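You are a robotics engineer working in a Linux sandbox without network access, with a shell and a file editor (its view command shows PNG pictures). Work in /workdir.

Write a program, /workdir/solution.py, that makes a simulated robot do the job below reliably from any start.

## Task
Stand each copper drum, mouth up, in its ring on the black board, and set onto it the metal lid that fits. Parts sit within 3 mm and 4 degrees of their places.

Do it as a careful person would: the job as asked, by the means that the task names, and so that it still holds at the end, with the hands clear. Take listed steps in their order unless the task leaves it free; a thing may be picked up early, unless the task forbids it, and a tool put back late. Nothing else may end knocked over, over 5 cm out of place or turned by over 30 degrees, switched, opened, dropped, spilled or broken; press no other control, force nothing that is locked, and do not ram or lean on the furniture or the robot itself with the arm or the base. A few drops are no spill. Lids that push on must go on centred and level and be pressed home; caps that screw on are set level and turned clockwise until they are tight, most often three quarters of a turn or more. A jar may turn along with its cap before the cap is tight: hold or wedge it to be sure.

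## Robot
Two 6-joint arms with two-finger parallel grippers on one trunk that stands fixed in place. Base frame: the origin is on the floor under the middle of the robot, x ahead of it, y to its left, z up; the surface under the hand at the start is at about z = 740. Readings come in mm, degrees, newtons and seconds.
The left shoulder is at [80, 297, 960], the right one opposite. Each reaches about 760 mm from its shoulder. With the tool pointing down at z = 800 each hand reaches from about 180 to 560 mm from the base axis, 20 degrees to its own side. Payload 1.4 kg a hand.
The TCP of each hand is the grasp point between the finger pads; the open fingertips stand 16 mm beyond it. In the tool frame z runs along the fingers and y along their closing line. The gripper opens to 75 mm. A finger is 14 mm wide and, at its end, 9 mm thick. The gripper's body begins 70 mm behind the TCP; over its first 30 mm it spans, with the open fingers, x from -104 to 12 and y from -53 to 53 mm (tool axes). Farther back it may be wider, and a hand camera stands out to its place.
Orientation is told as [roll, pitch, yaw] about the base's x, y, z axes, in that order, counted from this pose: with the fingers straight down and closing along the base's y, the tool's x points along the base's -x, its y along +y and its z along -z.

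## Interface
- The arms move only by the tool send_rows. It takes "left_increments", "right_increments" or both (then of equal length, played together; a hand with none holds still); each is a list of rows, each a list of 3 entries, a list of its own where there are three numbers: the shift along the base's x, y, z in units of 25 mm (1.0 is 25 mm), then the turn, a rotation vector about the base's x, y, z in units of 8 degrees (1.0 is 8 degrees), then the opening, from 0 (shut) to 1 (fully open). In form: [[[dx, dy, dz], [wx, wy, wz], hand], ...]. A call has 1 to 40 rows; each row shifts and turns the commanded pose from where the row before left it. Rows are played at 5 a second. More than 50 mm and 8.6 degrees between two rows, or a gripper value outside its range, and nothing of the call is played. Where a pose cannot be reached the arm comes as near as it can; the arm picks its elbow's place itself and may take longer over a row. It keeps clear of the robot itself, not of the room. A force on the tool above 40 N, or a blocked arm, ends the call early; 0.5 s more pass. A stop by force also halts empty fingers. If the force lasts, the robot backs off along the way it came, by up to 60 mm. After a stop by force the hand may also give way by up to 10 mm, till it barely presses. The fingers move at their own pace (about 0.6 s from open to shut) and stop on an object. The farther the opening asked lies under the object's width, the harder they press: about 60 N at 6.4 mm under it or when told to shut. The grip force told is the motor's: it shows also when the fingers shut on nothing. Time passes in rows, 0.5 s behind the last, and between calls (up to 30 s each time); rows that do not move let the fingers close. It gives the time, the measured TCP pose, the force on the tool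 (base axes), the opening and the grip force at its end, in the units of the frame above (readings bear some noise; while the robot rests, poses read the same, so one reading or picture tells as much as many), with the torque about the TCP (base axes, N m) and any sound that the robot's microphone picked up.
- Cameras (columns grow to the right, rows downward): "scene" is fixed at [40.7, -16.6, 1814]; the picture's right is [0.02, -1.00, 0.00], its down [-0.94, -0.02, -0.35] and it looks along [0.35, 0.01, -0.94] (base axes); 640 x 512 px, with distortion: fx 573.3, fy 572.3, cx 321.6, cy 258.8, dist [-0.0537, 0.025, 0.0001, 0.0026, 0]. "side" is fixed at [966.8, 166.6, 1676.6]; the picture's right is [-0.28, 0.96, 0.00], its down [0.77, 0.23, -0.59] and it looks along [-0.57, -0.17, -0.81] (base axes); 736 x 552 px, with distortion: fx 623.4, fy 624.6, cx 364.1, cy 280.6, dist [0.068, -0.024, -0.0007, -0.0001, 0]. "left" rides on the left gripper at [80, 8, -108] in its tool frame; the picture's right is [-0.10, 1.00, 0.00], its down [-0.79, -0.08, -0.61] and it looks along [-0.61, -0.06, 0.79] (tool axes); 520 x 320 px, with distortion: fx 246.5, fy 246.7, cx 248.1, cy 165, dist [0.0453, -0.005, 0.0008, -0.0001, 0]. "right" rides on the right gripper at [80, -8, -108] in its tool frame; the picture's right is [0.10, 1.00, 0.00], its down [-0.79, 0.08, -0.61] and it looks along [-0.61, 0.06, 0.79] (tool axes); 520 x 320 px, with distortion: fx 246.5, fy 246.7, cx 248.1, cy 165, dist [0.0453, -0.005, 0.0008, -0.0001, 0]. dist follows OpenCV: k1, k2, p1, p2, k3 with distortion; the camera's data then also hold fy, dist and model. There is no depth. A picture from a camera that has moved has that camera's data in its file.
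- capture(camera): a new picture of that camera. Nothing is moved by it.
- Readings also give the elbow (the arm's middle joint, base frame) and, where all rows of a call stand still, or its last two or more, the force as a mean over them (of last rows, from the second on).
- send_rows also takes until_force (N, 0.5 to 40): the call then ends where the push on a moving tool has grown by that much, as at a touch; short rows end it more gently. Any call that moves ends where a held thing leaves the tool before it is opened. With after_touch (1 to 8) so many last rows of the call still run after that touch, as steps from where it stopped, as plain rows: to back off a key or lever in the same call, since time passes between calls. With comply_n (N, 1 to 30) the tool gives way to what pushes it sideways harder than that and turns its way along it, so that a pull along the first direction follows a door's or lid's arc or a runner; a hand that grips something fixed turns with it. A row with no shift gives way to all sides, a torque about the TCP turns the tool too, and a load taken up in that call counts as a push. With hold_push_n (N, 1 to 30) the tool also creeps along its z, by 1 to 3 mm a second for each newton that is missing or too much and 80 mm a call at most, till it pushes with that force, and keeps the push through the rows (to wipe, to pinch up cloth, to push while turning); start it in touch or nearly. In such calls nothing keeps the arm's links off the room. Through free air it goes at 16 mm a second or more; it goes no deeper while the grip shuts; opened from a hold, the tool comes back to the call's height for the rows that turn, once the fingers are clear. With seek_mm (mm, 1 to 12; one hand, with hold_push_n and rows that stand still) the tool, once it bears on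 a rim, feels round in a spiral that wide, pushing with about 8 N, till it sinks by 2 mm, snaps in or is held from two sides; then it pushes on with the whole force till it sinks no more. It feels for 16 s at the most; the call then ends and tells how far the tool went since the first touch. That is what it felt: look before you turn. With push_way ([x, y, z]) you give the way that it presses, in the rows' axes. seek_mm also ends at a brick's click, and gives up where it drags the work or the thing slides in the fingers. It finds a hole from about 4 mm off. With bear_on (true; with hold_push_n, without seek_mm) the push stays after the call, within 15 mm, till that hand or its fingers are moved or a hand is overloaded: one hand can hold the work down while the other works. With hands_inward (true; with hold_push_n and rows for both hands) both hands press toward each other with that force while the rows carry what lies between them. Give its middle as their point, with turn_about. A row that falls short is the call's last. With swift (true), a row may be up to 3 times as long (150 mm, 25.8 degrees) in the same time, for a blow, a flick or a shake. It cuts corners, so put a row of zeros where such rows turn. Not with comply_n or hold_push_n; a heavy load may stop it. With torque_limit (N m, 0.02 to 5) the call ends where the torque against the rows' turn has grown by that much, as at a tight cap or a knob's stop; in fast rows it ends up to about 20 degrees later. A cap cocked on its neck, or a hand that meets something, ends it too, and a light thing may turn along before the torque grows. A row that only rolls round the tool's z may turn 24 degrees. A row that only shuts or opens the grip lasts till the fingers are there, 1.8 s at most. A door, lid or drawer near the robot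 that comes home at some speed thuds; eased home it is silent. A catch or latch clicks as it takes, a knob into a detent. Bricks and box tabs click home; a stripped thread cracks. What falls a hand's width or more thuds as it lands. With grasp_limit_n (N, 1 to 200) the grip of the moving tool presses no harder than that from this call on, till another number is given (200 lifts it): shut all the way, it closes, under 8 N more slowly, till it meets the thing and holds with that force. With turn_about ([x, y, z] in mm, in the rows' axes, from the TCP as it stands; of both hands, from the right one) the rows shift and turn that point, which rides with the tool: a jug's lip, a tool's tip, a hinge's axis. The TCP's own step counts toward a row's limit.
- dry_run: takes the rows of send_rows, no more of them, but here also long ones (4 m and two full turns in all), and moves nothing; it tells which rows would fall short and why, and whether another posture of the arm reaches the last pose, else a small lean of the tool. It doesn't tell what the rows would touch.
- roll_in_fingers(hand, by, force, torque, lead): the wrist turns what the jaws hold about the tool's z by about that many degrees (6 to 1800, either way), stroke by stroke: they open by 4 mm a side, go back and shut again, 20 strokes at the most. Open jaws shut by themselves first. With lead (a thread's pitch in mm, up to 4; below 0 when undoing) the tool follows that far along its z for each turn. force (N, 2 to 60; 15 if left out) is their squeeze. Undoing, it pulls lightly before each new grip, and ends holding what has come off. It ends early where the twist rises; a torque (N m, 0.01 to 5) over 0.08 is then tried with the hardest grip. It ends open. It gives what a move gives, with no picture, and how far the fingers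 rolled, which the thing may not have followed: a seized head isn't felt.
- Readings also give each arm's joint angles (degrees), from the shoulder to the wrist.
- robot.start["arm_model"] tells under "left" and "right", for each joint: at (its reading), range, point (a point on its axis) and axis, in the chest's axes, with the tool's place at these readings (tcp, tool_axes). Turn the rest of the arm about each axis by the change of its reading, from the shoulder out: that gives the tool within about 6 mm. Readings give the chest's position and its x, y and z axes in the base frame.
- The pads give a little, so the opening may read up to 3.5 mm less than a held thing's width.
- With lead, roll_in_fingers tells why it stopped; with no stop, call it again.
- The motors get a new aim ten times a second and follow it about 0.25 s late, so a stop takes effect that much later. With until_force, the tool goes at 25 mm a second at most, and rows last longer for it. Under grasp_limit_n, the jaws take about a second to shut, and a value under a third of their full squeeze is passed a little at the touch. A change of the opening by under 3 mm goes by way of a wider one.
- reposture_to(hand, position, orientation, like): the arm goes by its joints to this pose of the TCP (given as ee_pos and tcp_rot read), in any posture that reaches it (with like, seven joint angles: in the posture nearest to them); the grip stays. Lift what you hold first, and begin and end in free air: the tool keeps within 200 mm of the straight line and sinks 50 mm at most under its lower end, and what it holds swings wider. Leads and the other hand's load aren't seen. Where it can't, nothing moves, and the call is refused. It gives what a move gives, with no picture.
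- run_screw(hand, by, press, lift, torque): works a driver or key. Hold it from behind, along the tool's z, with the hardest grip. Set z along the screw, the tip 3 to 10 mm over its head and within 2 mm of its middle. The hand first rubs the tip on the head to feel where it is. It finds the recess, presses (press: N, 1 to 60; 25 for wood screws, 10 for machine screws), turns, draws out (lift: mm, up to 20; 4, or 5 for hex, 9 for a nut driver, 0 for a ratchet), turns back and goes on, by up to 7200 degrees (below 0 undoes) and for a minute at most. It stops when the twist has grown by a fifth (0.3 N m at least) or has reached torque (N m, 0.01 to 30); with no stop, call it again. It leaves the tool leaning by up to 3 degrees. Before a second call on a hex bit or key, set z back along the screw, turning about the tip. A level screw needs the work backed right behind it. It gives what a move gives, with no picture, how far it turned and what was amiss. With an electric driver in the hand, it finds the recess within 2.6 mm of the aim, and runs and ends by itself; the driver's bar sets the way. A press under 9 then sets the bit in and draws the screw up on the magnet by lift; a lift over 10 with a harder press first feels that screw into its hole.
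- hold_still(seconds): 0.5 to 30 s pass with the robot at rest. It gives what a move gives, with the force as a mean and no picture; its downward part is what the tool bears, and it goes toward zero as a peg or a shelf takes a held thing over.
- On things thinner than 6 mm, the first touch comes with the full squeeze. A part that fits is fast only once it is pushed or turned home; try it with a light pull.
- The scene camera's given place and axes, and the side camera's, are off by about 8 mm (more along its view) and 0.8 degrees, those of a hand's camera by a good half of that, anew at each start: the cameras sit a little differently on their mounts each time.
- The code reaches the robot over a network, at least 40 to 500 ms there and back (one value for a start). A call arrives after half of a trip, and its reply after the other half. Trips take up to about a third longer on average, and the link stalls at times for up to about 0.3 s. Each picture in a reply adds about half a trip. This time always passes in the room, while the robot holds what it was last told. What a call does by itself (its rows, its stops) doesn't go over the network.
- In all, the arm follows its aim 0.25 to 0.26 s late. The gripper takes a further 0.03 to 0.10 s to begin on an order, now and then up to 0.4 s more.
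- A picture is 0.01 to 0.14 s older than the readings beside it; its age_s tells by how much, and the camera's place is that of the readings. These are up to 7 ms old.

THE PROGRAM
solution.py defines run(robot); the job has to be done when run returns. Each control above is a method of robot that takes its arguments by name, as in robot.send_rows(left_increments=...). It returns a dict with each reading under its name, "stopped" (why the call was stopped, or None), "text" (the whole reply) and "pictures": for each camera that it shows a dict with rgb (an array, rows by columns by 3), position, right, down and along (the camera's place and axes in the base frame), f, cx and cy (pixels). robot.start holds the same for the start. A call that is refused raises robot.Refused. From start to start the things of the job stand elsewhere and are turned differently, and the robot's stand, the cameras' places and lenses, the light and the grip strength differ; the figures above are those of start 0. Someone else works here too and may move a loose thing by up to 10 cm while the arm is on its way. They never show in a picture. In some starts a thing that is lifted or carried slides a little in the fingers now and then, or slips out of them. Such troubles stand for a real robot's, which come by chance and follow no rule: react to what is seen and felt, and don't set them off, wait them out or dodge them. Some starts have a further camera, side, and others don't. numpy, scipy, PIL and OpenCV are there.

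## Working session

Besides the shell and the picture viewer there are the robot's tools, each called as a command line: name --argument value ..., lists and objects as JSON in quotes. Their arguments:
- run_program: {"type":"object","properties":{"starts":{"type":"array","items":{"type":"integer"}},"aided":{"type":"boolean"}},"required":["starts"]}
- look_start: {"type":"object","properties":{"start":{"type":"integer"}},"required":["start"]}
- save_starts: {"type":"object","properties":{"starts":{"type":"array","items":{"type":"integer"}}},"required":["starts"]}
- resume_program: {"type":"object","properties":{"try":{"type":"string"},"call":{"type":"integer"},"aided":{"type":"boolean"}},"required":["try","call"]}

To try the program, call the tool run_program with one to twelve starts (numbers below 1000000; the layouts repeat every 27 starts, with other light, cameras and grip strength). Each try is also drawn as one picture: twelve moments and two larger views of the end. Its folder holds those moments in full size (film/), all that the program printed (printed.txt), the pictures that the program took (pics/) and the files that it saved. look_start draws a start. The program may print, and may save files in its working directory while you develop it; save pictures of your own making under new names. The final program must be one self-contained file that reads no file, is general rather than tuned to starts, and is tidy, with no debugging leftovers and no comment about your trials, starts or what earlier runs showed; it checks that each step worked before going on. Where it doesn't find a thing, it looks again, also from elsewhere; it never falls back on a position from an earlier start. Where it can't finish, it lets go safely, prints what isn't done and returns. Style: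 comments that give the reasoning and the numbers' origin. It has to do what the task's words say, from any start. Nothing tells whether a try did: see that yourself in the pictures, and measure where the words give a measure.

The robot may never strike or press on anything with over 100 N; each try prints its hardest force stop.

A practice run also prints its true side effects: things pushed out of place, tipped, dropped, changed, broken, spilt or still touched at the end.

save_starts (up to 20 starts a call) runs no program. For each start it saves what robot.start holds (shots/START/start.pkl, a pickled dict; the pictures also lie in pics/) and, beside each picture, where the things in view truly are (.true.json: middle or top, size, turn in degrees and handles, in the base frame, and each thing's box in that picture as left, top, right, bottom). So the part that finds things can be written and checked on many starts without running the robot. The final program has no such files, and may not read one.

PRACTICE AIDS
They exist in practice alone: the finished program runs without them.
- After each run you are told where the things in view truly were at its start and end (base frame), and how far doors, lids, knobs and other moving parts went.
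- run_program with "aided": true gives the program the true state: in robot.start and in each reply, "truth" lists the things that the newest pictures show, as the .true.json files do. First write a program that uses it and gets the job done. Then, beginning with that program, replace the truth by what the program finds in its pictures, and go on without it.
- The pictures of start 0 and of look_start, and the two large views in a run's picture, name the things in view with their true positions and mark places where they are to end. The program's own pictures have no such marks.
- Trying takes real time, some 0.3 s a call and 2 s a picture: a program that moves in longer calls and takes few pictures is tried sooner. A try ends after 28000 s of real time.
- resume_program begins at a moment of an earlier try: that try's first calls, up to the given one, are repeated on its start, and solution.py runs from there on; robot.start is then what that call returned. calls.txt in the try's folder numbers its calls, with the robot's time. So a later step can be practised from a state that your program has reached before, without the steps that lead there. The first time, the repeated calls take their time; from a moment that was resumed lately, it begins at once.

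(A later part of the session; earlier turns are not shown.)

```bash
cd /workdir; cat src/c_arm.py
```

```text
# ---------------------------------------------------------------- the arms

FULL_OPENING = 75.0
SHOULDER, ELBOW, WRIST_PITCH, WRIST_ROLL = 0, 2, 3, 5           # of the six joints, counted from the trunk
LEAST_ELBOW = 36.0                               # the arm is straight at 14, and follows its rows badly under 32
FRICTION_LAG = np.array([0.2, 0.8, 0.55, 0.4, 0.38, 0.3])       # how far each joint trails a slow move, measured
COMPLIANCE = np.array([0.7, 0.7, 0.7, 1.9, 1.9, 1.9])           # degrees that each joint gives for 1 N m, measured
ZERO_ERROR = np.array([1.5, 1.5, 1.5, 3.0, 3.0, 4.0])           # likely size of each joint's zero error


class Trouble(Exception):
    """A step did not work; the job takes stock and tries again."""


class Chain:
    """An arm's six joints, from the robot's own description of it."""

    def __init__(self, start, side):
        model = start["arm_model"][side]
        self.used = [index for index, axis in enumerate(model["axis"]) if np.any(axis)]
        chest = pose(start["chest position"], np.array(start["chest axes"]).T)
        self.rest = np.array(model["at"])[self.used]
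        self.low, self.high = np.array(model["range"])[self.used].T
        self.low[ELBOW] = LEAST_ELBOW
        self.points = carry_points(chest, np.array(model["point"])[self.used])
        axes = np.array(model["axis"])[self.used] @ chest[:3, :3].T
        self.axes = axes / np.linalg.norm(axes, axis=1, keepdims=True)
        self.tool = chest @ pose(model["tcp"], Rotation.from_matrix(np.array(model["tool_axes"]).T).as_matrix())
        self.foot = self.points[SHOULDER, :2]

    def links(self, joints):
        frames = [np.eye(4)]
        for index, (axis, point) in enumerate(zip(self.axes, self.points)):
            rotation = turn((joints[..., index] - self.rest[index])[..., None] * axis)
            frames.append(frames[-1] @ pose(point - rotation @ point, rotation))
        return frames[1:]

    def forward(self, joints):
        return self.links(joints)[-1] @ self.tool

    def slopes(self, links, position):
        """For each joint, how a point on the hand moves (mm) and turns (degrees) for a degree of it."""
        columns = []
        for link, axis, point in zip(links, self.axes, self.points):
            axis, point = link[..., :3, :3] @ axis, link[..., :3, :3] @ point + link[..., :3, 3]
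            columns.append(np.concatenate([np.radians(np.cross(axis, position - point)), axis], -1))
        return np.stack(columns, -2)

    def bearing(self, position):
        offset = position[..., :2] - self.foot
        return np.degrees(np.arctan2(offset[..., 1], offset[..., 0]))

    def step(self, joints, goal, damping):
        """One damped Newton step of the joints toward tool poses, and how far (mm) they now fall short."""
        scale = np.array([1, 1, 1, 4.0, 4.0, 4.0])              # a degree counts as 4 mm, the wrist's length
        links = self.links(joints)
        tool = links[-1] @ self.tool
        miss, slope = difference(goal, tool) * scale, self.slopes(links, tool[..., :3, 3]) * scale
        step = np.linalg.solve(slope @ np.swapaxes(slope, -1, -2) + damping * np.eye(6), slope @ miss[..., None])
        return step[..., 0], np.linalg.norm(miss, axis=-1)

    def refine(self, joints, tool):
        """The joint angles that best agree with both a reading of them and one of the tool's pose."""
        return joints + self.step(joints, tool, 6.0)[0]         # (0.15 mm / 0.06 degrees) squared, their noise

    def solve(self, goal, seed=None):
        """Joint angles for tool poses, and how far (mm) they fall short."""
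        if seed is None:
            seed = np.broadcast_to([0.0, 35.0, 80.0, 55.0, 90.0, 0.0], goal.shape[:-2] + (6,)).copy()
            away = self.bearing(goal[..., :3, 3]) - self.bearing(self.points[WRIST_PITCH])
            seed[..., SHOULDER] = self.rest[SHOULDER] + away * self.axes[SHOULDER, 2]
        joints = np.broadcast_to(seed, goal.shape[:-2] + (6,)).copy()
        for _ in range(16):
            step, short = self.step(joints, goal, 0.01)
            if short.max() < 0.01:
                break
            joints += step / np.maximum(1, np.abs(step).max(-1, keepdims=True) / 35.0)
            joints[..., ELBOW] = np.maximum(joints[..., ELBOW], 17.0)    # never fold the elbow downward
        joints[..., WRIST_ROLL] = (joints[..., WRIST_ROLL] + 180) % 360 - 180
        return joints, short


class Arm:
    """One arm with its hand and camera. Poses are true ones, as far as the calibration knows them."""

    def __init__(self, robot, side):
        self.robot, self.side = robot, side
        self.chain = Chain(robot.start, side)
        self.zero = np.zeros(6)                  # true joint angles less the read ones
        self.tint = None
        self.read(robot.hold_still(seconds=0.5))
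        picture = robot.capture(camera=side)["pictures"][side]
        self.mount = self.stated_mount = inverse(self.chain.forward(self.joints)) @ stated_placement(picture)
        self.aim = self.joints                   # the joint angles of the commanded pose
        self.leads = np.array([-FRICTION_LAG, FRICTION_LAG])    # of the aim, to move each joint back or forth
        self.load = None                         # the weight in the hand (N), and where it acts in the tool's frame
        self.opening = self.width

    @property
    def tool(self):
        return self.chain.forward(self.joints + self.zero)

    def read(self, reply):
        axes = Rotation.from_euler("xyz", reply[f"{self.side}_tcp_rot"], degrees=True).as_matrix() @ TOOL_DOWN
        joints = np.array(reply[f"{self.side}_joint angles"])[self.chain.used]
        self.joints = self.chain.refine(joints, pose(reply[f"{self.side}_ee_pos"], axes))
        self.width = reply[f"{self.side}_gripper_width"]

    def anchor(self):
        """Rows count from the commanded pose, which no reading tells; a move to an absolute pose makes it known."""
        aim = self.chain.forward(self.aim)
        angles = Rotation.from_matrix(aim[:3, :3] @ TOOL_DOWN).as_euler("xyz", degrees=True)
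        self.read(self.robot.reposture_to(hand=self.side, position=list(aim[:3, 3]), orientation=list(angles),
                                          like=list(np.insert(self.aim, 2, 0.0))))

    def snap(self):
        """A picture, and the joint angles at its moment: the arm still creeps a little after a move."""
        picture = self.robot.capture(camera=self.side)["pictures"][self.side]
        self.joints = self.chain.refine(self.joints, stated_placement(picture) @ inverse(self.stated_mount))
        return picture, self.joints

    def look(self):
        return self.view_of(*self.snap())

    def view_of(self, picture, joints):
        tool = self.chain.forward(joints + self.zero)
        view = View(picture, tool @ self.mount, self.tint)
        for side in (-1, 1):
            view.blank(carry_points(tool, finger_corners(self.width, side)))
        view.blank(carry_points(tool, grid([-40, 10], [-60, 60], [-64, -80])))      # the gripper's body
        return view

    def find_mount(self, pictures):
        """Shift the camera on its mount until the fingers lie where its pictures show them."""
        # The fingers are dark in every picture, and what lies behind them is bright in some.
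        brightest = np.max([picture["rgb"] for picture in pictures], 0)
        view = View({**pictures[0], "rgb": brightest}, self.stated_mount, np.ones(3))
        shifts = pose(grid(*[span(15, 1.5)] * 3))               # three times the mounts' stated error
        slack = [8, 8, 8, 0.01, 0.01, 0.01]                     # a turn on the mount is taken up by the wrist's zeros
        match = view.find(finger_edges(self.width), shifts, slack, width=1.5, keep=8, spacing=3.0)[0]
        note(self.side, "mount", match.pose[:3, 3], match.share)
        if match.share > 0.6:
            self.mount = inverse(match.pose) @ self.stated_mount

    def strain(self, goal, spare=3.0):
        """How awkward tool poses are for the arm: 0 is easy, infinite is out of reach."""
        joints, short = self.chain.solve(goal)
        read = joints - self.zero
        room = np.minimum(read - self.chain.low, self.chain.high - read)
        # With 8 degrees to spare in each joint, the arm can still follow a thing that is 10 mm off.
        cost = (np.maximum(0, 15.0 - room) ** 2 / 20.0 + 3.0 * np.maximum(0, 8.0 - room)).sum(-1)
        return np.where((short < 0.5) & (room.min(-1) > spare), cost, np.inf)

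    def within_reach(self, goal):
        """The pose, or else the nearest one with the fingers pointing farther out or the hand drawn in."""
        if np.isfinite(self.strain(goal)):
            return goal
        outward = turn(self.chain.bearing(goal[:3, 3]) * UP)[:, 0]
        pull, lean = grid(np.arange(0, 160, 15), np.arange(0, 46, 3)).T
        options = nudged(goal, np.hstack([np.outer(pull, -outward), np.outer(lean, np.cross(outward, UP))]))
        cost = self.strain(options) + pull + 2 * lean
        if not np.isfinite(cost.min()):
            raise Trouble(f"the {self.side} arm cannot reach {goal[:3, 3].round()}")
        return options[cost.argmin()]

    def route(self, goal, straight):
        """Joint readings along the way: a straight line, or a sweep of the joints that keeps its height."""
        start = self.joints + self.zero
        end, short = self.chain.solve(goal, start if straight else None)
        if short > 3.0 or np.any(end - self.zero < self.chain.low) or np.any(end - self.zero > self.chain.high):
            raise Trouble(f"the {self.side} arm cannot reach {goal[:3, 3].round()}")
        share = np.linspace(0, 1, 25)[:, None]
        joints = start + share * (end - start)
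        frames = self.chain.forward(joints)
        chord = frames[0, :3, 3] + share * (frames[-1, :3, 3] - frames[0, :3, 3])
        held = slice(0, 3) if straight else slice(2, 3)
        frames[:, held, 3] = chord[:, held]
        return np.clip(self.chain.solve(frames, joints)[0] - self.zero, self.chain.low, self.chain.high)

    def sag(self, joints):
        """How far the load in the hand pulls each joint down from its aim."""
        weight, centre = self.load or (0.0, np.zeros(3))
        links = self.chain.links(joints)
        position = carry_points(links[-1] @ self.chain.tool, centre[None])[..., 0, :]
        return -COMPLIANCE * weight * np.degrees(self.chain.slopes(links, position)[..., 2]) / 1000.0

    def move(self, goal, stride=30.0, straight=True, free=True):
        """Go to a tool pose at up to `stride` mm a row. Each joint's aim leads by its friction and its load;
        a straight move that is `free`, touching nothing, also shows how great those leads must be."""
        way = self.route(goal, straight)
        frames = self.chain.forward(way)
        steps = difference(frames[1:], frames[:-1])
        effort = np.maximum(np.linalg.norm(steps[:, :3], axis=1) / stride, np.linalg.norm(steps[:, 3:], axis=1) / 6.0)
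        done = np.concatenate([[0], np.cumsum(effort + 1e-6)])
        count = max(3, int(np.ceil(1.4 * done[-1])))
        share = np.arange(1, count + 1) / count
        share = 0.3 * share + 0.35 * (1 - np.cos(np.pi * share))            # ease in and out
        way = np.stack([np.interp(share * done[-1], done, joint) for joint in way.T], 1)
        aims, aim, rest, heading = [], self.aim, self.joints, np.zeros(6)
        for joints, sag in zip(way, self.sag(way)):
            moving = np.abs(joints - rest) > 0.06               # less than that is the readings' noise
            heading = np.where(moving, np.sign(joints - rest), heading)
            rest = np.where(moving, joints, rest)
            low, high = rest - sag + self.leads
            aim = np.where(heading > 0, high, np.where(heading < 0, low, np.clip(aim, low, high)))
            aims.append(aim)
        self.play(np.array(aims + [aim]))
        if free and straight:
            lead = self.aim - self.joints + sag
            self.leads += 0.6 * (heading == [[-1], [1]]) * np.clip(lead - self.leads, -0.6, 0.6)
            self.leads = np.clip(self.leads, [[-2.5], [-0.5]] * FRICTION_LAG, [[0.5], [2.5]] * FRICTION_LAG)
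            self.leads[1] = np.maximum(self.leads[1], self.leads[0] + 0.5 * FRICTION_LAG)

    def relax(self):
        """Aim at where the arm is, so that it neither carries nor pushes anything."""
        self.load = None
        self.play(np.linspace(self.aim, self.joints + self.leads.mean(0), 3)[1:])

    def play(self, aims):
        frames = self.chain.forward(np.vstack([self.aim, aims]))
        rows = []
        for step in difference(frames[1:], frames[:-1]):
            parts = int(max(np.linalg.norm(step[:3]) / 49.0, np.linalg.norm(step[3:]) / 8.4)) + 1   # a row's limits
            rows += [[list(step[:3] / parts / 25.0), list(step[3:] / parts / 8.0),
                      min(1.0, self.opening / FULL_OPENING)]] * parts
        for first in range(0, len(rows), 40):
            reply = self.robot.send_rows(**{f"{self.side}_increments": rows[first:first + 40]})
            self.read(reply)
            if reply["stopped"]:
                self.aim = self.joints           # a stop makes the measured pose the commanded one
                if "left the tool" in reply["stopped"]:
                    if self.load is None:
                        return self.play(aims)   # late word of a loss that is already known
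                    self.load = None
                raise Trouble(f"the {self.side} arm {reply['stopped']}")
        self.aim = aims[-1]

    def settle(self, goal, stride=10.0, within=1.5, free=True):
        """Move, then make up for what friction and load left over."""
        for _ in range(4 if free else 2):
            self.move(goal, stride, free=free)
            if np.linalg.norm(self.tool[:3, 3] - goal[:3, 3]) < within:
                break

    def grip(self, opening):
        self.opening = opening
        self.play(np.array([self.aim] * 2))

    def rise_to(self, height, stride=20.0):
        tool = self.tool
        if tool[2, 3] < height - 5.0:
            self.move(self.within_reach(shifted(tool, (height - tool[2, 3]) * UP)), stride)

    def travel(self, goal, height, stride=42.0):
        """Go up to the height, across at no less, and down to the goal."""
        self.rise_to(height)
        above = self.within_reach(shifted(goal, max(0.0, height - goal[2, 3]) * UP))
        self.move(above, stride, straight=False)
        if not np.allclose(above, goal):
            self.move(self.within_reach(goal), 20.0)

    def looking_from(self, bearing, distance, height, yaw=None, lean=0.0):
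        """The tool pose at this bearing and distance from the shoulder; with no yaw, turned along the arm."""
        position = np.append(self.chain.foot, height) + distance * turn(bearing * UP)[:, 0]
        axes = turn((bearing if yaw is None else yaw) * UP) @ turn([0, -lean, 0]) @ TOOL_DOWN
        return self.within_reach(pose(position, axes))
```

```bash
cd /workdir; cat src/d_scene.py
```

```text
# ---------------------------------------------------------------- what is where

FOUND = 0.62                                     # a thing in plain view scores 0.8 or more; this lets part be hidden
CLEAR_HEIGHT = TABLE_Z + 165.0                   # a TCP here has its fingertips 30 mm over the tallest lidded drum
BENCH = (200.0, 800.0, -800.0, 620.0)            # the stretch in x and y in which things are looked for
# Slack (mm along x, y, z; degrees about them) of a thing ...
ON_TABLE = np.array([10, 10, 8, 1.5, 1.5, 1])    # that stands level, seen from afar
ASKEW = np.array([12, 12, 15, 8, 8, 1])          # that lies anyhow on other things
RESTING = np.array([12, 12, 2, 8, 8, 1])         # of which it is known what bears it
CLOSE_UP = np.array([6, 6, 4, 1.2, 1.2, 1])      # that stands level before a calibrated hand camera
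PERCHED = np.array([6, 6, 8, 4, 4, 1])           # that lies on other things before it
IN_HAND = np.array([4, 4, 4, 4, 4, 1])           # that may have slid or tipped in the fingers


def bench_spots(step):
    return grid(np.arange(*BENCH[:2], step), np.arange(*BENCH[2:], step), [TABLE_Z])


def park(arm):
    """Draw the arm back to its own side, out of the other arm's and the fixed cameras' way."""
    goal = arm.looking_from(72.0 * np.sign(arm.chain.foot[1]), 250.0, 1000.0)
    if np.linalg.norm(goal[:3, 3] - arm.tool[:3, 3]) > 40.0:
        arm.rise_to(CLEAR_HEIGHT)
        arm.opening = FULL_OPENING
        arm.move(goal, 42.0, straight=False)
        arm.anchor()


class Scene:
    """The board and the parts as they were last seen, and the means of seeing them."""

    def __init__(self, robot, arms):
        self.robot, self.arms = robot, arms
        self.drums = [Part("drum", size) for size in range(3)]
        self.lids = [Part("lid", size) for size in range(3)]
        # The larger go first: that clears the way for the others, and no lid is carried over a wider open drum.
        self.parts = self.drums[::-1] + self.lids[::-1]
        self.board, self.board_edges = None, board_edges()
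        self.corrections = {name: np.eye(4) for name in ("scene", "side") if name in robot.start["pictures"]}

    def seat(self, part):
        """Where a part belongs, in the board's frame. A lid shares out the play between its drum and the ring."""
        ring = pose((0, RING_Y[part.size], RING_FLOOR))
        if part.is_drum:
            return ring
        drum = self.drums[part.size]
        off_centre = (inverse(self.board @ ring) @ drum.pose)[:2, 3]
        return ring @ pose((*(0.6 * off_centre), drum.height - PLUG_HEIGHT))

    def tubes(self, *without):
        return ring_tubes(self.board) + [tube for part in self.parts if part not in without for tube in part.tubes()]

    def obstacles(self, part):
        """The other things as solids, but for a ring or drum that the part itself lies in."""
        return [tube if apart(tube.frame, part.pose) < tube.inner else replace(tube, inner=0.0)
                for tube in self.tubes(part)]

    def off_board(self, spots):
        local = carry_points(inverse(self.board), spots)[..., :2] - [0, np.mean(BOARD_ENDS)]
        return np.linalg.norm(np.maximum(np.abs(local) - [BOARD_HALF_WIDTH, np.ptp(BOARD_ENDS) / 2], 0), axis=-1)

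    def room(self, spots, *without):
        """How far spots on the table are from the board and from the parts."""
        room = self.off_board(spots)
        for part in self.parts:
            if part not in without and part.pose is not None:
                room = np.minimum(room, apart(pose(spots), part.pose) - part.radius)
        return room

    # ---- the cameras

    def fixed_view(self, name):
        picture = self.robot.capture(camera=name)["pictures"][name]
        return View(picture, self.corrections[name] @ stated_placement(picture))

    def hand_views(self):
        """Views of the whole bench from the hands, for what the fixed cameras do not show."""
        for arm in self.arms:
            for bearing in (45.0, 5.0, -35.0):
                arm.travel(arm.looking_from(bearing * np.sign(arm.chain.foot[1]), 340.0, 990.0, lean=8.0), CLEAR_HEIGHT)
                yield arm.look()
            park(arm)

    def match_board(self, view, frames):
        """The board in the picture of an uncalibrated hand camera, from the best of these poses."""
        slack, reaches = [25, 25, 25, 4, 4, 4], (12, 9, 6, 4, 3, 2, 2)
        return best_of(view.fit(self.board_edges, start, start, slack, ring_tubes(start), reaches)
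                       for start in view.candidates(self.board_edges, frames, 4.0, (), 6, 8.0))

    def sight_board(self, arm):
        """Joint angles and the board's pose in the camera's frame, from unlike postures."""
        sightings, inward = [], -np.sign(arm.chain.foot[1])
        for short in (30.0, 80.0):                              # short of the board, it shows clear of the fingers
            target = self.board[:3, 3] - [short, 0, 0]
            bearing, distance = arm.chain.bearing(target), np.linalg.norm(target[:2] - arm.chain.foot)
            stations = [(bearing - 12 * inward, min(distance, 330), 1010, 25 * inward, 0),
                        (bearing, min(distance, 400), 965, 0, -6),
                        (bearing + 4 * inward, min(distance - 40, 440), 930, bearing - 10 * inward, 12),
                        (bearing - 4 * inward, min(distance + 30, 430), CLEAR_HEIGHT, -15 * inward, 0)]
            shots = []
            for way, far, height, yaw, lean in stations:
                arm.move(arm.looking_from(way, max(far, 235.0), height, yaw, lean), 42.0, straight=False)
                shots.append(arm.snap())
            park(arm)
            arm.find_mount([picture for picture, _ in shots])
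            arm.tint = arm.view_of(*shots[0]).tint
            for picture, joints in shots:
                view = arm.view_of(picture, joints)
                # Uncalibrated, the camera may point 9 degrees amiss: try the board turned about the camera.
                turns = pose(view.eye, turn(grid(span(9, 1), span(9, 1), span(9, 1.5)))) @ pose(-view.eye)
                match = self.match_board(view, turns @ self.board)
                note("  board", round(match.score, 2), match.count, difference(match.pose, self.board))
                if match.score > FOUND:
                    sightings.append((joints, inverse(view.placement) @ match.pose))
            if len(sightings) >= 2:
                return sightings
        raise Trouble(f"the {arm.side} hand's camera does not find the board")

    def get_bearings(self):
        """Find the board, calibrate both arms on it, and bring the fixed cameras into the same frame."""
        spots = grid(np.arange(230, 620, 6), np.arange(-480, 400, 6), span(12, 4))     # it lies along the bench's edge
        frames = pose(np.c_[spots[:, :2], np.full(len(spots), TABLE_Z)], turn(spots[:, 2:] * UP))
        seen = {name: self.fixed_view(name).find(self.board_edges, frames, [20, 20, 10, 0.8, 0.8, 5], width=4.0)[0]
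                for name in self.corrections}
        seen = {name: match for name, match in seen.items() if match.score > 0.4}
        best = best_of(seen.values() or [self.match_board(view, frames) for view in self.hand_views()])
        if best.score <= 0.4:
            raise Trouble("the board is not to be seen")
        rough = np.array([*best.pose[:2, 3], difference(best.pose, np.eye(4))[5]])
        self.board = pose((*rough[:2], TABLE_Z), turn(rough[2] * UP))
        sightings = [(index, *sighting) for index, arm in enumerate(self.arms) for sighting in self.sight_board(arm)]

        def misfit(unknown):
            board, zeros = pose((*unknown[:2], TABLE_Z), turn(unknown[2] * UP)), unknown[3:].reshape(2, 6)
            # Weights: the fixed camera's stated error, and about 2 mm and 0.4 degrees of play in an arm.
            terms = [(unknown[:3] - rough) / [14, 14, 1], (zeros / ZERO_ERROR).ravel()]
            for index, joints, from_camera in sightings:
                arm = self.arms[index]
                seen_at = arm.chain.forward(joints + zeros[index]) @ arm.mount @ from_camera
                terms.append(difference(seen_at, board) / [2, 2, 2, 0.4, 0.4, 0.4])
            return np.concatenate(terms)

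        solved = least_squares(misfit, np.r_[rough, np.zeros(12)], loss="soft_l1", f_scale=2.0).x
        self.board = pose((*solved[:2], TABLE_Z), turn(solved[2] * UP))
        for arm, zero in zip(self.arms, solved[3:].reshape(2, 6)):
            arm.zero = zero
        self.corrections = {name: self.board @ inverse(match.pose) for name, match in seen.items()}
        note("calibrated", solved, misfit(solved)[15:].reshape(-1, 6).std(0), *[m.score for m in seen.values()])

    # ---- from afar

    def outlooks(self):
        """Views to search, the cheapest first, each with whether to try things lying askew in it."""
        for source in (map(self.fixed_view, self.corrections), self.hand_views()):
            views = []
            for view in source:
                views.append(view)
                yield view, False
            for view in views:
                yield view, True

    def credit(self, part, match):
        """A match's score, less a tenth for each time that a close look found nothing there."""
        return match.score - 0.1 * part.doubts(match.pose)

    def at_rest(self, view, part, frame):
        """From afar, depth is unsure: the farthest pose along the line of sight that is not sunk in anything."""
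        sight = frame[:3, 3] - view.eye
        frames = shifted(frame, np.outer((np.arange(TABLE_Z, CLEAR_HEIGHT, 2.0) - frame[2, 3]) / sight[2], sight))
        disc = grid(span(part.radius, 4.0), span(part.radius, 4.0), [0])
        underside = carry_points(frames, disc[np.linalg.norm(disc, axis=1) < part.radius - 8.0])
        sunk = underside[..., 2] < TABLE_Z + BOARD_HEIGHT * (self.off_board(underside) == 0) - 1.0
        for tube in self.tubes(part):
            sunk |= tube.clearance(underside) == 0
        return frames[sunk.any(1).argmin()]

    def confirms(self, view, part):
        if part.pose is None:
            return False
        match = view.fit(part.edges, part.pose, part.pose, ON_TABLE, self.tubes(part))
        note("  confirm", part.name, round(match.score, 2), difference(match.pose, part.pose))
        # A ring hides much of its drum, but an empty one scores under 0.3.
        least, farthest = (0.5, 5.0) if part.seated else (FOUND, 15.0)
        return self.credit(part, match) > least and apart(match.pose, part.pose) < farthest

    def search(self, view, part, doubted, askew):
        """Matches of a part that stands on the table, or else of one that has landed on other things."""
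        spots, tubes = bench_spots(4.0), self.tubes(*doubted)
        free = self.room(spots, *doubted) > part.radius - 12.0              # a rim or flange may overhang the board
        if not askew:
            matches = view.find(part.edges, pose(spots[free]), ON_TABLE, tubes, keep=4)
            return [replace(match, pose=pose((*match.pose[:2, 3], TABLE_Z))) for match in matches]
        spots = spots[self.room(spots, *doubted) < part.radius]
        spots = np.vstack([spots + height * UP for height in (12.0, 55.0)])     # on the board, or on a drum
        # A lid that shows in full has nothing on it: a match in front of it would be made of its edges.
        lids = [tube for lid in self.lids if lid not in doubted for tube in lid.tubes()]
        spots = spots[~view.before(spots, lids)]
        step = 7.0 if part.is_drum else 10.0                                # a deep drum's look changes faster
        tilts = grid(span(4 * step, step), span(4 * step, step), [0])
        slants, matches = np.linalg.norm(tilts, axis=1), []
        for level in range(5):
            for tilt in tilts[np.rint(slants / step) == level]:
                for match in view.find(part.edges, pose(spots, turn(tilt)), ASKEW, tubes, keep=2):
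                    resting = self.at_rest(view, part, match.pose)
                    match = view.fit(part.edges, resting, resting, RESTING, tubes)
                    if not view.before(match.pose[:3, 3] + part.height / 4 * match.pose[None, :3, 2], lids)[0]:
                        matches.append(match)
            if any(self.credit(part, match) > FOUND + 0.1 for match in matches):
                break
        return matches

    def survey(self):
        """With the arms parked, confirm each part where it was last seen, or else find it."""
        doubted = list(self.parts)

        def sure():
            return [part for part in self.parts if part not in doubted and part.pose is not None]

        def covered(part):
            """A seated drum does not show under a lid, but neither can it have left."""
            return part.is_drum and part.seated and any(
                not other.is_drum and apart(other.pose, part.pose) < part.radius for other in sure())

        for view, askew in self.outlooks():
            for part in self.lids + self.drums:
                if part in doubted and (covered(part) or self.confirms(view, part)):
                    doubted.remove(part)
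            offers = [(self.credit(part, match), part, match.pose)
                      for part in doubted for match in self.search(view, part, doubted, askew)]
            taken = []                           # two matches at one place are one thing, and the better one has it
            for credit, part, place in sorted(offers, key=lambda offer: -offer[0]):
                vacant = all(apart(place, other) > 40.0 for other in taken)
                if part in doubted and credit > FOUND and vacant and not covered(part):
                    part.pose, part.seated = place, False
                    taken.append(place)
                    doubted.remove(part)
                    note("  found", part.name, round(credit, 2), place[:3, 3], angle_between(place[:3, 2], UP))
            doubted = [part for part in doubted if not covered(part)]
            if not doubted:
                break
        for part in doubted:
            part.pose, part.seated = None, False
        for arm in self.arms:
            park(arm)

    # ---- close up

    def see(self, view, part, around, slack):
        """A part within about three times the slack of a pose. Of two like matches the nearer is the true one."""
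        def merit(match):
            step = difference(match.pose, around)
            return match.score - 0.002 * np.linalg.norm(step[:3]) - 0.008 * np.linalg.norm(step[3:5])

        tubes = self.tubes(part)
        matches = [view.fit(part.edges, around, around, slack, tubes)]
        for tilts, enough in (([0], 0.8), (span(3 * slack[3], 6), 0.65)):
            if max(map(merit, matches)) < enough:
                steps = grid(span(15, 3), span(15, 3), span(2.5 * slack[2], 5), tilts, tilts, [0])
                matches += view.find(part.edges, nudged(around, steps), slack, tubes, keep=4, spacing=4.0)
        return max(matches, key=merit)

    def landmarks(self, view, board, part, part_pose):
        """The edges of the board, of its rings and of the other parts seated on it that this view shows."""
        shift = board @ inverse(self.board)
        solids = {other: other.tubes(shift @ other.pose) for other in self.parts
                  if other is not part and other.pose is not None}
        common = ring_tubes(board) + part.tubes(part_pose)
        edges = self.board_edges + ring_mouths()
        edges = edges[view.showing(edges, board, common + sum(solids.values(), []))]
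        for other in solids:
            if other.seated:
                tubes = common + sum((solids[one] for one in solids if one is not other), [])
                own = (other.edges.channel != COPPER) & view.showing(other.edges, shift @ other.pose, tubes)
                edges += other.edges[own].placed(inverse(self.board) @ other.pose)
        if len(edges.point) < 25:
            raise Trouble("too little of the board is in view")
        return edges

    def see_board(self, view, part, part_pose):
        """The board's pose as this view has it. A ring's foot is easily taken for its top, so starts compete."""
        def fitted(edges, start, reaches):
            return view.fit(edges, start, pose(start[:3, 3], self.board[:3, :3]), CLOSE_UP, reaches=reaches)

        edges = self.landmarks(view, self.board, part, part_pose)
        steps = grid(span(10, 2), span(10, 2), span(6, 3), span(1.5, 1.5), span(1.5, 1.5), [0])
        starts = [self.board] + view.candidates(edges, nudged(self.board, steps), 3.0, (), 4, 2.5)
        match = max((fitted(edges, start, (6, 4, 3, 2)) for start in starts), key=lambda match: match.share)
        match = fitted(self.landmarks(view, match.pose, part, part_pose), match.pose, (3, 2, 2))
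        note("  board", round(match.share, 2), match.count, difference(match.pose, self.board))
        if match.share < 0.5:
            raise Trouble("the board is not clear in the hand's picture")
        return match.pose

    def inspect(self, arm, part, around):
        """Measure a part against its seat and its ring's axis. It must be within 2.3 mm and 2.3 degrees:
        the task's 3 mm, less what this measurement may be off."""
        view, seat = arm.look(), self.seat(part)
        match = self.see(view, part, around, PERCHED)
        if match.share < 0.55:
            part.mirages.append(part.pose)
            part.pose = None
            raise Trouble(f"the {part.name} is not to be seen at its seat")
        board = self.see_board(view, part, match.pose)
        part.pose = self.board @ inverse(board) @ match.pose
        offset = inverse(self.board @ seat) @ part.pose
        tilt = angle_between(offset[:3, 2], UP)
        note("  INSPECT", part.name, round(match.score, 2), offset[:3, 3], round(tilt, 1), "at", (self.board @ seat)[:3, 3])
        off_ring = apart(seat @ offset, pose((0, RING_Y[part.size], 0)))
        part.seated = max(np.hypot(*offset[:2, 3]), off_ring, offset[2, 3], tilt) < 2.3
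        if part.seated:
            part.pose = self.board @ seat @ pose((*offset[:2, 3], 0))
```

```bash
cd /workdir; cat src/e_job.py; cat build.sh; cat dev/hook.py; cat dev/final.py
```

```text
# ---------------------------------------------------------------- choosing grasps

GRIP_DEPTH = 4.0                                 # of the TCP under a rim: deeper, the fingers' broad backs meet it
WALL_OPENING, KNOB_OPENING = 40.0, 56.0          # 12 mm or more of play at either side of a wall or a knob
MOST_SLIDE = 10.0                                # half of the 20 mm by which the fingers overlap a wall or a knob
APPROACH = 60.0                                  # a part is first looked at from this far back along the fingers
LEANS = (0, 8, -8, 14, -14, 20, -20, 25, 30, 35, 40, 45, 50)    # of the fingers, about their closing line
EASY_LEANS = LEANS[:7]                           # leaning more, the camera sees too little of the seat
PLINTH_FRONT, PLINTH_HALF_WIDTH = 195.0, 420.0   # the plate that carries the arms, with 25 mm to spare
# Costs share one scale: 10 stands for a lean of 20 degrees, for 7 mm of room round the hand, for a joint
# 6 degrees from its stop, or for a grasp that has failed before.


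@dataclass
class Plan:
    arm: Arm
    part: Part
    grasp: np.ndarray                            # the tool's pose in the part's frame
    pick_yaw: float                              # how the part's frame is turned when taken ...
    put_yaw: float                               # ... and when set down; the parts are round, so any will do
    end: np.ndarray                              # where it is set down ...
    to_seat: bool                                # ... and whether that is its seat, or a spot on the way
    cost: float


def spun(frame, yaw):
    """The pose of a round thing, turned about its own axis to this yaw."""
    return pose(frame[:3, 3], swing(UP, frame[:3, 2]) @ turn(np.asarray(yaw, float)[..., None] * UP))


def backed(tool, distance):
    return tool @ pose((0, 0, -distance))


def working_opening(part):
    return WALL_OPENING if part.is_drum else KNOB_OPENING


def grasps(part, leans):
    """Tool poses in the part's frame, with their leans. The fingers close level, across the wall or the knob."""
    if not part.is_drum:
        return [(pose((0, 0, KNOB_MIDDLE), turn([0, -lean, 0]) @ TOOL_DOWN), lean) for lean in leans]
    # A finger is wider on the side away from the camera; its width lies centred on the curved wall.
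    return [(pose((0.22 * lean - 8.5, side * (part.radius - WALL_INSET), part.height - GRIP_DEPTH),
                  turn([0, -lean, 0]) @ TOOL_DOWN), lean) for lean in leans if lean >= 0 for side in (-1, 1)]


def crowding(tools, opening, tubes):
    """The cost of having a hand at these poses among other things; infinite where it would touch one."""
    # The corners of the fingers and of the gripper's body, after the robot's description.
    fingers = [(x, side * (opening / 2 + thickness), z) for side in (-1, 1)
               for x, thickness, z in ((0, 9, 16), (7, 9, 0), (-24, 9, 3), (7, 14, -30), (-38, 14, -10), (7, 24, -55))]
    body = grid([-104, -46, 12], [-53, 0, 53], [-70])
    camera = grid([65, 105], [-28, 0, 28], [-88, -128])         # a box round the camera's stated place
    points = carry_points(tools, np.vstack([fingers, body, camera]))
    room = points[..., 2] - TABLE_Z
    for tube in tubes:
        room = np.minimum(room, tube.clearance(points))
    on_plinth = (points[..., 0] < PLINTH_FRONT) & (np.abs(points[..., 1]) < PLINTH_HALF_WIDTH) & (points[..., 2] < 930)
    room = np.where(on_plinth, 0, room).min(-1)
    return np.where(room > 2.0, np.maximum(0, 16.0 - room) ** 2 / 8.0, np.inf)


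def awkwardness(arm, part, tools, tubes):
    """The cost of taking or leaving a part with the tool at these poses, with the way in and the lift."""
    cost = crowding(tools, working_opening(part), tubes) + arm.strain(tools)
    cost += 0.25 * (arm.strain(shifted(tools, 40.0 * UP)) + arm.strain(backed(tools, APPROACH)))
    for tried_arm, tried in part.tried:                         # what did not work is not simply repeated
        cost += 10.0 * (tried_arm is arm) * (np.linalg.norm(difference(tools, tried), axis=-1) < 25.0)
    return cost


def plan_move(scene, part, start, end, leans, to_seat):
    """The easiest way to take a part from one pose to another in one grasp, or None."""
    options = grasps(part, leans)
    frames, yaws = np.array([grasp for grasp, _ in options]), np.arange(-180, 180, 10.0)
    tubes, best = scene.obstacles(part), None
    lean_cost = np.array([lean ** 2 / 40.0 for _, lean in options])
    for arm in scene.arms:
        taking, leaving = (awkwardness(arm, part, spun(place, yaws)[None] @ frames[:, None], tubes)
                           + (((yaws - arm.chain.bearing(place[:3, 3]) + 180) % 360 - 180) / 70.0) ** 2
                           for place in (start, end))
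        if to_seat:
            # The camera sees widest to its sides: turned square to the board, it sees the other rings.
            leaving += (np.maximum(0, np.abs(yaws) - 10) / 12.0) ** 2
        total = taking.min(1) + leaving.min(1) + lean_cost
        index = total.argmin()
        if np.isfinite(total[index]) and (best is None or total[index] < best.cost):
            pick_yaw, put_yaw = yaws[taking[index].argmin()], yaws[leaving[index].argmin()]
            best = Plan(arm, part, frames[index], pick_yaw, put_yaw, end, to_seat, total[index])
    return best


def free_spots(scene, part):
    """Spots beyond or beside the board, well within the arms' reach, where the part has 15 mm of room."""
    spots = grid(np.arange(320, 570, 15), np.arange(-560, 460, 15), [TABLE_Z])
    return spots[(scene.room(spots, part) > part.radius + 15.0) & (spots[:, 0] > scene.board[0, 3])]


def plan_relay(scene, part, seat):
    """For a part that no one grasp brings home: a move to a free spot from which it can be seated, or None."""
    spots = pose(free_spots(scene, part))
    far = [np.linalg.norm(spots[:, :2, 3] - min((arm.chain.foot for arm in scene.arms),
                                                key=lambda foot: np.linalg.norm(place[:2, 3] - foot)), axis=1)
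           for place in (seat, part.pose)]
    # An upright hand reaches about 440 mm from its shoulder with ease, a leaning one 560.
    rim = part.radius if part.is_drum else 0.0
    awkward = np.maximum(0, far[0] - rim - 440) + 0.5 * np.maximum(0, far[1] - 560) + 0.1 * apart(spots, part.pose)
    tried = [part.pose]
    for spot in spots[np.argsort(awkward)]:
        if len(tried) < 10 and all(apart(spot, other) > 45.0 for other in tried):
            tried.append(spot)
            plan = (plan_move(scene, part, spot, seat, EASY_LEANS, True)
                    and plan_move(scene, part, part.pose, spot, LEANS, False))
            if plan:
                return plan
    return None


# ---------------------------------------------------------------- the job

PATIENCE = 10                                    # attempts at one part before it is left


class Job:
    def __init__(self, robot):
        self.robot = robot
        self.arms = [Arm(robot, side) for side in ("left", "right")]
        self.scene = Scene(robot, self.arms)
        self.held = None                         # (arm, part, the part's pose in the tool's frame)

    def pick(self, plan):
        """From the approach, steer the fingers round the part by sight, shut them and lift it a little."""
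        arm, part = plan.arm, plan.part
        start, back = spun(part.pose, plan.pick_yaw), APPROACH
        # From afar, a part that leans on something by a few degrees passes for a level one.
        slack = CLOSE_UP if part.pose[2, 3] < TABLE_Z + 1.0 and not part.doubts(part.pose) else PERCHED
        for looks in range(8):
            match = self.scene.see(arm.look(), part, start, slack)
            note("  see", part.name, round(match.score, 2), round(match.share, 2), match.count, difference(match.pose, start))
            if match.share < 0.55:
                part.mirages.append(part.pose)
                part.pose = None
                raise Trouble(f"the {part.name} is not where it was seen")
            steady = looks > 0 and apart(match.pose, start) < 4.0
            start = spun(match.pose, plan.pick_yaw)
            grasp = start @ plan.grasp
            miss = (inverse(grasp) @ arm.tool)[:3, 3]
            note("  miss", miss)
            if np.abs(miss).max() < 2.0 + 0.3 * looks:
                break
            if np.isinf(crowding(grasp, working_opening(part), self.scene.obstacles(part)) + arm.strain(grasp, 0.0)):
                part.pose = shifted(part.pose, (start - part.pose)[:3, 3] * [1, 1, 0])
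                raise Trouble(f"the {part.name} stands where this grasp does not fit")
            # 28 mm back, the fingertips are still over the part. They go on only when two looks agree.
            back = 0.0 if steady or back == 0.0 else 28.0
            arm.opening = working_opening(part)
            arm.settle(arm.within_reach(backed(grasp, back)) if back else grasp, within=2.0)
        else:
            raise Trouble(f"the hand does not get into place at the {part.name}")
        self.held = (arm, part, inverse(arm.tool) @ start)
        arm.grip(0.0)
        note("  shut", arm.width)
        arm.load = (part.weight, carry_points(self.held[2], 0.4 * part.height * UP[None])[0])
        if not self.gripping():
            raise Trouble(f"the fingers shut on nothing at the {part.name}")
        arm.move(arm.within_reach(shifted(arm.tool, 30.0 * UP)), 10.0)
        held = self.check_hold(arm.look())
        if np.linalg.norm((held @ plan.grasp - arm.tool)[:3, 3]) > MOST_SLIDE:
            self.lower()
            self.let_go(working_opening(part))
            raise Trouble(f"the {part.name} slid in the fingers and was set back")

    def gripping(self):
        """Shut on nothing, the jaws read under 0.3 mm; on a drum's wall 2.7 or more, on a knob about 31."""
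        arm, part, _ = self.held
        return arm.load is not None and arm.width > (1.2 if part.is_drum else KNOB_RADIUS / 2)

    def check_hold(self, view):
        """Measure the held part anew and return its pose; it may have slid in the fingers, or out of them."""
        arm, part, in_hand = self.held
        match = self.scene.see(view, part, arm.tool @ in_hand, IN_HAND)
        note("  held", round(match.score, 2), round(match.share, 2), match.count, arm.width, difference(match.pose, arm.tool @ in_hand), "tcp in part", (inverse(match.pose) @ arm.tool)[:3, 3])
        if match.share < 0.5 or not self.gripping():
            raise Trouble(f"the {part.name} is not to be seen in the hand")
        self.held = (arm, part, inverse(arm.tool) @ match.pose)
        return match.pose

    def carry(self, end, hover):
        """Bring the held part to `hover` over a pose, passing 25 mm over whatever stands near its way."""
        arm, part, in_hand = self.held
        goal = arm.within_reach(shifted(end, hover * UP) @ inverse(in_hand))
        track = arm.chain.forward(arm.route(goal, False) + arm.zero) @ in_hand
        tops = [tube.frame[2, 3] + tube.top for tube in self.scene.tubes(part)
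                if apart(track, tube.frame).min() < tube.outer + part.radius + 30.0]
        above_underside = (arm.tool - arm.tool @ in_hand)[2, 3]
        arm.travel(goal, max(tops + [TABLE_Z + BOARD_HEIGHT]) + 25.0 + above_underside, 30.0)

    def tool_for(self, held, seat, height):
        """The tool pose that holds the part square over the seat, at a height."""
        wanted = pose(seat[:3, 3] + height * seat[:3, 2], swing(held[:3, 2], seat[:3, 2]) @ held[:3, :3])
        return wanted @ inverse(held) @ self.held[0].tool

    def lower(self):
        """Let the held part down until something bears it: the soft arm then stays 6 mm short, pressing some 5 N."""
        arm = self.held[0]
        goal = arm.tool
        while arm.tool[2, 3] < goal[2, 3] + 6.0 and goal[2, 3] > TABLE_Z + 20.0:
            goal = shifted(goal, -4.0 * UP)
            arm.move(goal, 4.0, free=False)

    def let_go(self, opening):
        arm = self.held[0]
        arm.relax()
        arm.grip(opening)
        self.held = None
        arm.move(arm.within_reach(backed(arm.tool, 40.0)), 10.0)

    def put_down(self, spot):
        """Set the held part on the table."""
        arm, part, _ = self.held
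        self.carry(spot, 25.0)
        arm.settle(self.tool_for(self.check_hold(arm.look()), spot, 3.0), 8.0, within=3.0, free=False)
        self.lower()
        part.pose = pose(spot[:3, 3])
        self.let_go(working_opening(part))

    def seat_part(self, plan):
        """Line the held part up over its seat, lower it, and let go once it is seen to be home and centred."""
        arm, part, _ = self.held
        seat = self.scene.seat(part)
        # A ring is a funnel that opens 4 mm wider than the wall; a lid's plug has about half that play.
        hover, play = (RING_TOP - RING_FLOOR + 9.0, 2.0) if part.is_drum else (PLUG_HEIGHT + 4.0, 1.0)
        self.carry(spun(plan.end, plan.put_yaw), hover + 22.0)
        height, aim = hover, np.zeros(2)
        for looks in range(20):
            view = arm.look()
            held = self.check_hold(view)
            board = self.scene.see_board(view, part, held)
            offset = inverse(board @ seat) @ held
            aside, above, tilt = offset[:2, 3], offset[2, 3], angle_between(offset[:3, 2], UP)
            note("  OFFSET", offset[:3, 3], round(tilt, 1), "height", height, "aim", aim)
            leeway = 0.1 * looks                 # the arm's friction sets a limit to how well it can do
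            if height < 0:
                if above < 2.3 and np.linalg.norm(aside) < 1.2 + leeway:
                    break
                # The way down drifts alike each time, so aim against that; and a part caught on one side
                # leans toward the hole, by a degree for about 0.4 mm that it has to go.
                aim = np.clip(aim - 0.6 * aside + 0.4 * np.degrees(offset[:2, 2]), -2.5, 2.5)
                height = 3.0 if above < 2.3 else hover
            elif np.linalg.norm(aside - aim) < play + leeway and tilt < 2.0 + leeway and above < height + 6.0:
                height = -3.0 - 2.0 * leeway     # under the seat, so that the soft arm presses lightly
            goal = self.tool_for(held, board @ seat @ pose((*aim, 0)), height)
            if height == hover:
                arm.settle(goal, 8.0, play)
            else:
                arm.move(goal, 5.0, free=False)
        else:
            raise Trouble(f"the {part.name} does not go home")
        part.pose = self.scene.board @ inverse(board) @ held
        self.let_go(18.0 if part.is_drum else 44.0)             # 6 mm a side: the next drum is close
        self.scene.inspect(arm, part, held)

    def transfer(self, plan):
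        """One attempt to bring a part to its seat, or to a spot from which that can be done."""
        arm, part = plan.arm, plan.part
        grasp = spun(part.pose, plan.pick_yaw) @ plan.grasp
        note("PLAN", part.name, arm.side, part.pose[:3, 3], plan.grasp[:3, 3], "lean", round(np.degrees(np.arcsin(plan.grasp[0, 2]))), plan.pick_yaw, plan.put_yaw, round(plan.cost, 1), plan.end[:3, 3], plan.to_seat)
        part.tried.append((arm, grasp))
        arm.travel(backed(grasp, APPROACH), CLEAR_HEIGHT)
        if plan.to_seat and apart(part.pose, plan.end) < 12.0:  # it may have fallen right into its place
            self.scene.inspect(arm, part, part.pose)
            if part.seated:
                return
        self.pick(plan)
        if plan.to_seat:
            self.seat_part(plan)
        else:
            self.put_down(spun(plan.end, plan.put_yaw))

    def free_hand(self):
        """After a trouble: set down on the table what the hand still holds, and open it."""
        arm, part, in_hand = self.held
        if self.gripping():
            held = arm.tool @ in_hand
            spots = pose(free_spots(self.scene, part), swing(held[:3, 2], UP) @ held[:3, :3])
            cost = awkwardness(arm, part, spots @ inverse(in_hand), self.scene.obstacles(part))
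            cost += 0.1 * apart(spots, held)
            if np.isfinite(cost).any() and self.attempt(self.put_down, spots[cost.argmin()]):
                return
        if self.held and self.gripping():
            self.attempt(self.lower)
        part.pose = None
        if self.held:
            self.let_go(working_opening(part))

    def attempt(self, step, *arguments):
        try:
            step(*arguments)
            return True
        except (Trouble, self.robot.Refused) as trouble:
            print(f"A step did not work: {trouble}.")
            return False

    def clear_away(self):
        """Leave both hands empty and parked, whatever went before."""
        for _ in range(3):
            if self.held:
                self.attempt(self.free_hand)
        for arm in self.arms:
            if not any(self.attempt(park, arm) for _ in range(3)):
                raise Trouble(f"the {arm.side} arm does not get clear")

    def next_plan(self):
        """The drums, then their lids; but first whatever has landed on top of other things.
        A part for which there is no room yet waits until another has gone."""
        scene = self.scene
        waiting = [part for part in scene.parts
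                   if not part.seated and part.pose is not None and len(part.tried) < PATIENCE
                   and (part.is_drum or scene.drums[part.size].seated)]
        for part in sorted(waiting, key=lambda part: -max(part.pose[2, 3], TABLE_Z + 3.0)):
            seat = scene.board @ scene.seat(part)
            plan = plan_move(scene, part, part.pose, seat, EASY_LEANS, True) or plan_relay(scene, part, seat)
            if plan:
                return plan
            print(f"No hand can take the {part.name} from where it is.")
        return None

    def work(self):
        for arm in self.arms:
            self.attempt(arm.anchor)
        self.clear_away()
        self.scene.get_bearings()
        while True:
            self.scene.survey()
            plan = self.next_plan()
            if plan is None:
                return
            self.attempt(self.transfer, plan)
            self.clear_away()


def run(robot):
    job = Job(robot)
    if not job.attempt(job.work):
        job.attempt(job.clear_away)
    left = [part.name for part in job.scene.parts if not part.seated]
    print("Not in place: " + ", ".join(left) + "." if left else "All drums stand in their rings with their lids on.")
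#!/bin/sh
cat /workdir/src/[a-z]_*.py /workdir/dev/hook.py > /workdir/dev/sol.py
[ "$1" = "off" ] || cp /workdir/dev/sol.py /workdir/solution.py


# ======== development only
import pickle, time as _t
np.set_printoptions(suppress=True, linewidth=200, precision=1)
_REC = None
_TAMPER = lambda k, kw: kw
_NOTES = []
_print = print
def print(*a):
    _NOTES.append(' '.join(map(str, a)))
    if _REC is None or type(_REC.r).__name__ == 'Replay' or not str(a[0]).startswith('['): _print(*a)
def note(*a):
    print(f"[{_REC.n:3d} p{_REC.pic:3d}]" if _REC else "", *[round(float(x), 2) if isinstance(x, (float, np.floating)) else x for x in a])
class _Rec:
    def __init__(s, r): s.r, s.start, s.Refused, s.log, s.n, s.pic = r, r.start, r.Refused, [], 0, 0; s.keep('start', {}, r.start)
    def keep(s, k, kw, out):
        o = dict(out); o['pictures'] = {c: {a: b for a, b in p.items() if a != 'rgb'} for c, p in out['pictures'].items()}; s.log.append((k, kw, o))
    def __getattr__(s, k):
        def f(**kw):
            kw = _TAMPER(k, kw); out = getattr(s.r, k)(**kw); s.n += 1; s.pic += k == 'capture'; s.keep(k, kw, out)
            if out.get('stopped'): note('STOPPED', out['stopped'])
            extra = [x for x in out if 'sound' in x or 'heard' in x or 'short' in x]
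            if extra: note('EXTRA', {x: out[x] for x in extra})
            return out
        return f
_move = Arm.move
def _mv(self, goal, *a, **k):
    t0 = self.tool; _move(self, goal, *a, **k)
    note('      mv', self.side[0], goal[:3, 3], 'len', np.linalg.norm(goal[:3, 3] - t0[:3, 3]), 'err', difference(self.tool, goal), 'F', _REC.log[-1][2].get(self.side + '_wrist_force'))
Arm.move = _mv
_PLAYS = []
_play = Arm.play
def _pl(self, aims, *a, **k):
    j0, a0 = self.joints.copy(), self.aim.copy()
    try: return _play(self, aims, *a, **k)
    finally: _PLAYS.append((self.side, _REC.n, j0, a0, np.array(aims), self.joints.copy(), self.width, self.load, self.sag(self.joints), self.leads.copy()))
Arm.play = _pl
_run = run
def run(robot):
    global _REC
    _REC = _Rec(robot); t = _t.process_time()
    try: _run(_REC)
    finally:
        print('cpu', _t.process_time() - t)
        if type(robot).__name__ != 'Replay': open('notes.txt', 'w').write('\n'.join(_NOTES) + '\n'); pickle.dump(_REC.log, open('log.pkl', 'wb')); pickle.dump(_PLAYS, open('plays.pkl', 'wb'))
"""final.py [path]: src/* without the note() lines"""
import glob, sys, ast, re
text = ''.join(open(f).read() for f in sorted(glob.glob('/workdir/src/[a-z]_*.py')))
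text = ''.join(l for l in text.splitlines(True) if not l.lstrip().startswith('note('))
assert not re.search(r'\bnote\b', text); tree = ast.parse(text)
for i, l in enumerate(text.splitlines(), 1):
    if len(l) > 120 or l != l.rstrip(): print('long', i, len(l), l.strip()[:70])
names = [n.id for n in ast.walk(tree) if isinstance(n, ast.Name) and isinstance(n.ctx, ast.Load)] + [n.attr for n in ast.walk(tree) if isinstance(n, ast.Attribute) and isinstance(n.ctx, ast.Load)]
for n in ast.walk(tree):
    defs = [n.name] if isinstance(n, (ast.FunctionDef, ast.ClassDef)) else [n.id] if isinstance(n, ast.Name) and isinstance(n.ctx, ast.Store) else [a.asname or a.name for a in n.names] if isinstance(n, (ast.Import, ast.ImportFrom)) else [n.attr] if isinstance(n, ast.Attribute) and isinstance(n.ctx, ast.Store) else []
    for d in defs:
        if d not in names and not d.startswith('_') and d != 'run': print('unused', d, n.lineno)
open(sys.argv[1] if len(sys.argv) > 1 else '/workdir/dev/final_out.py', 'w').write(text); print(len(text.splitlines()), 'lines')
```

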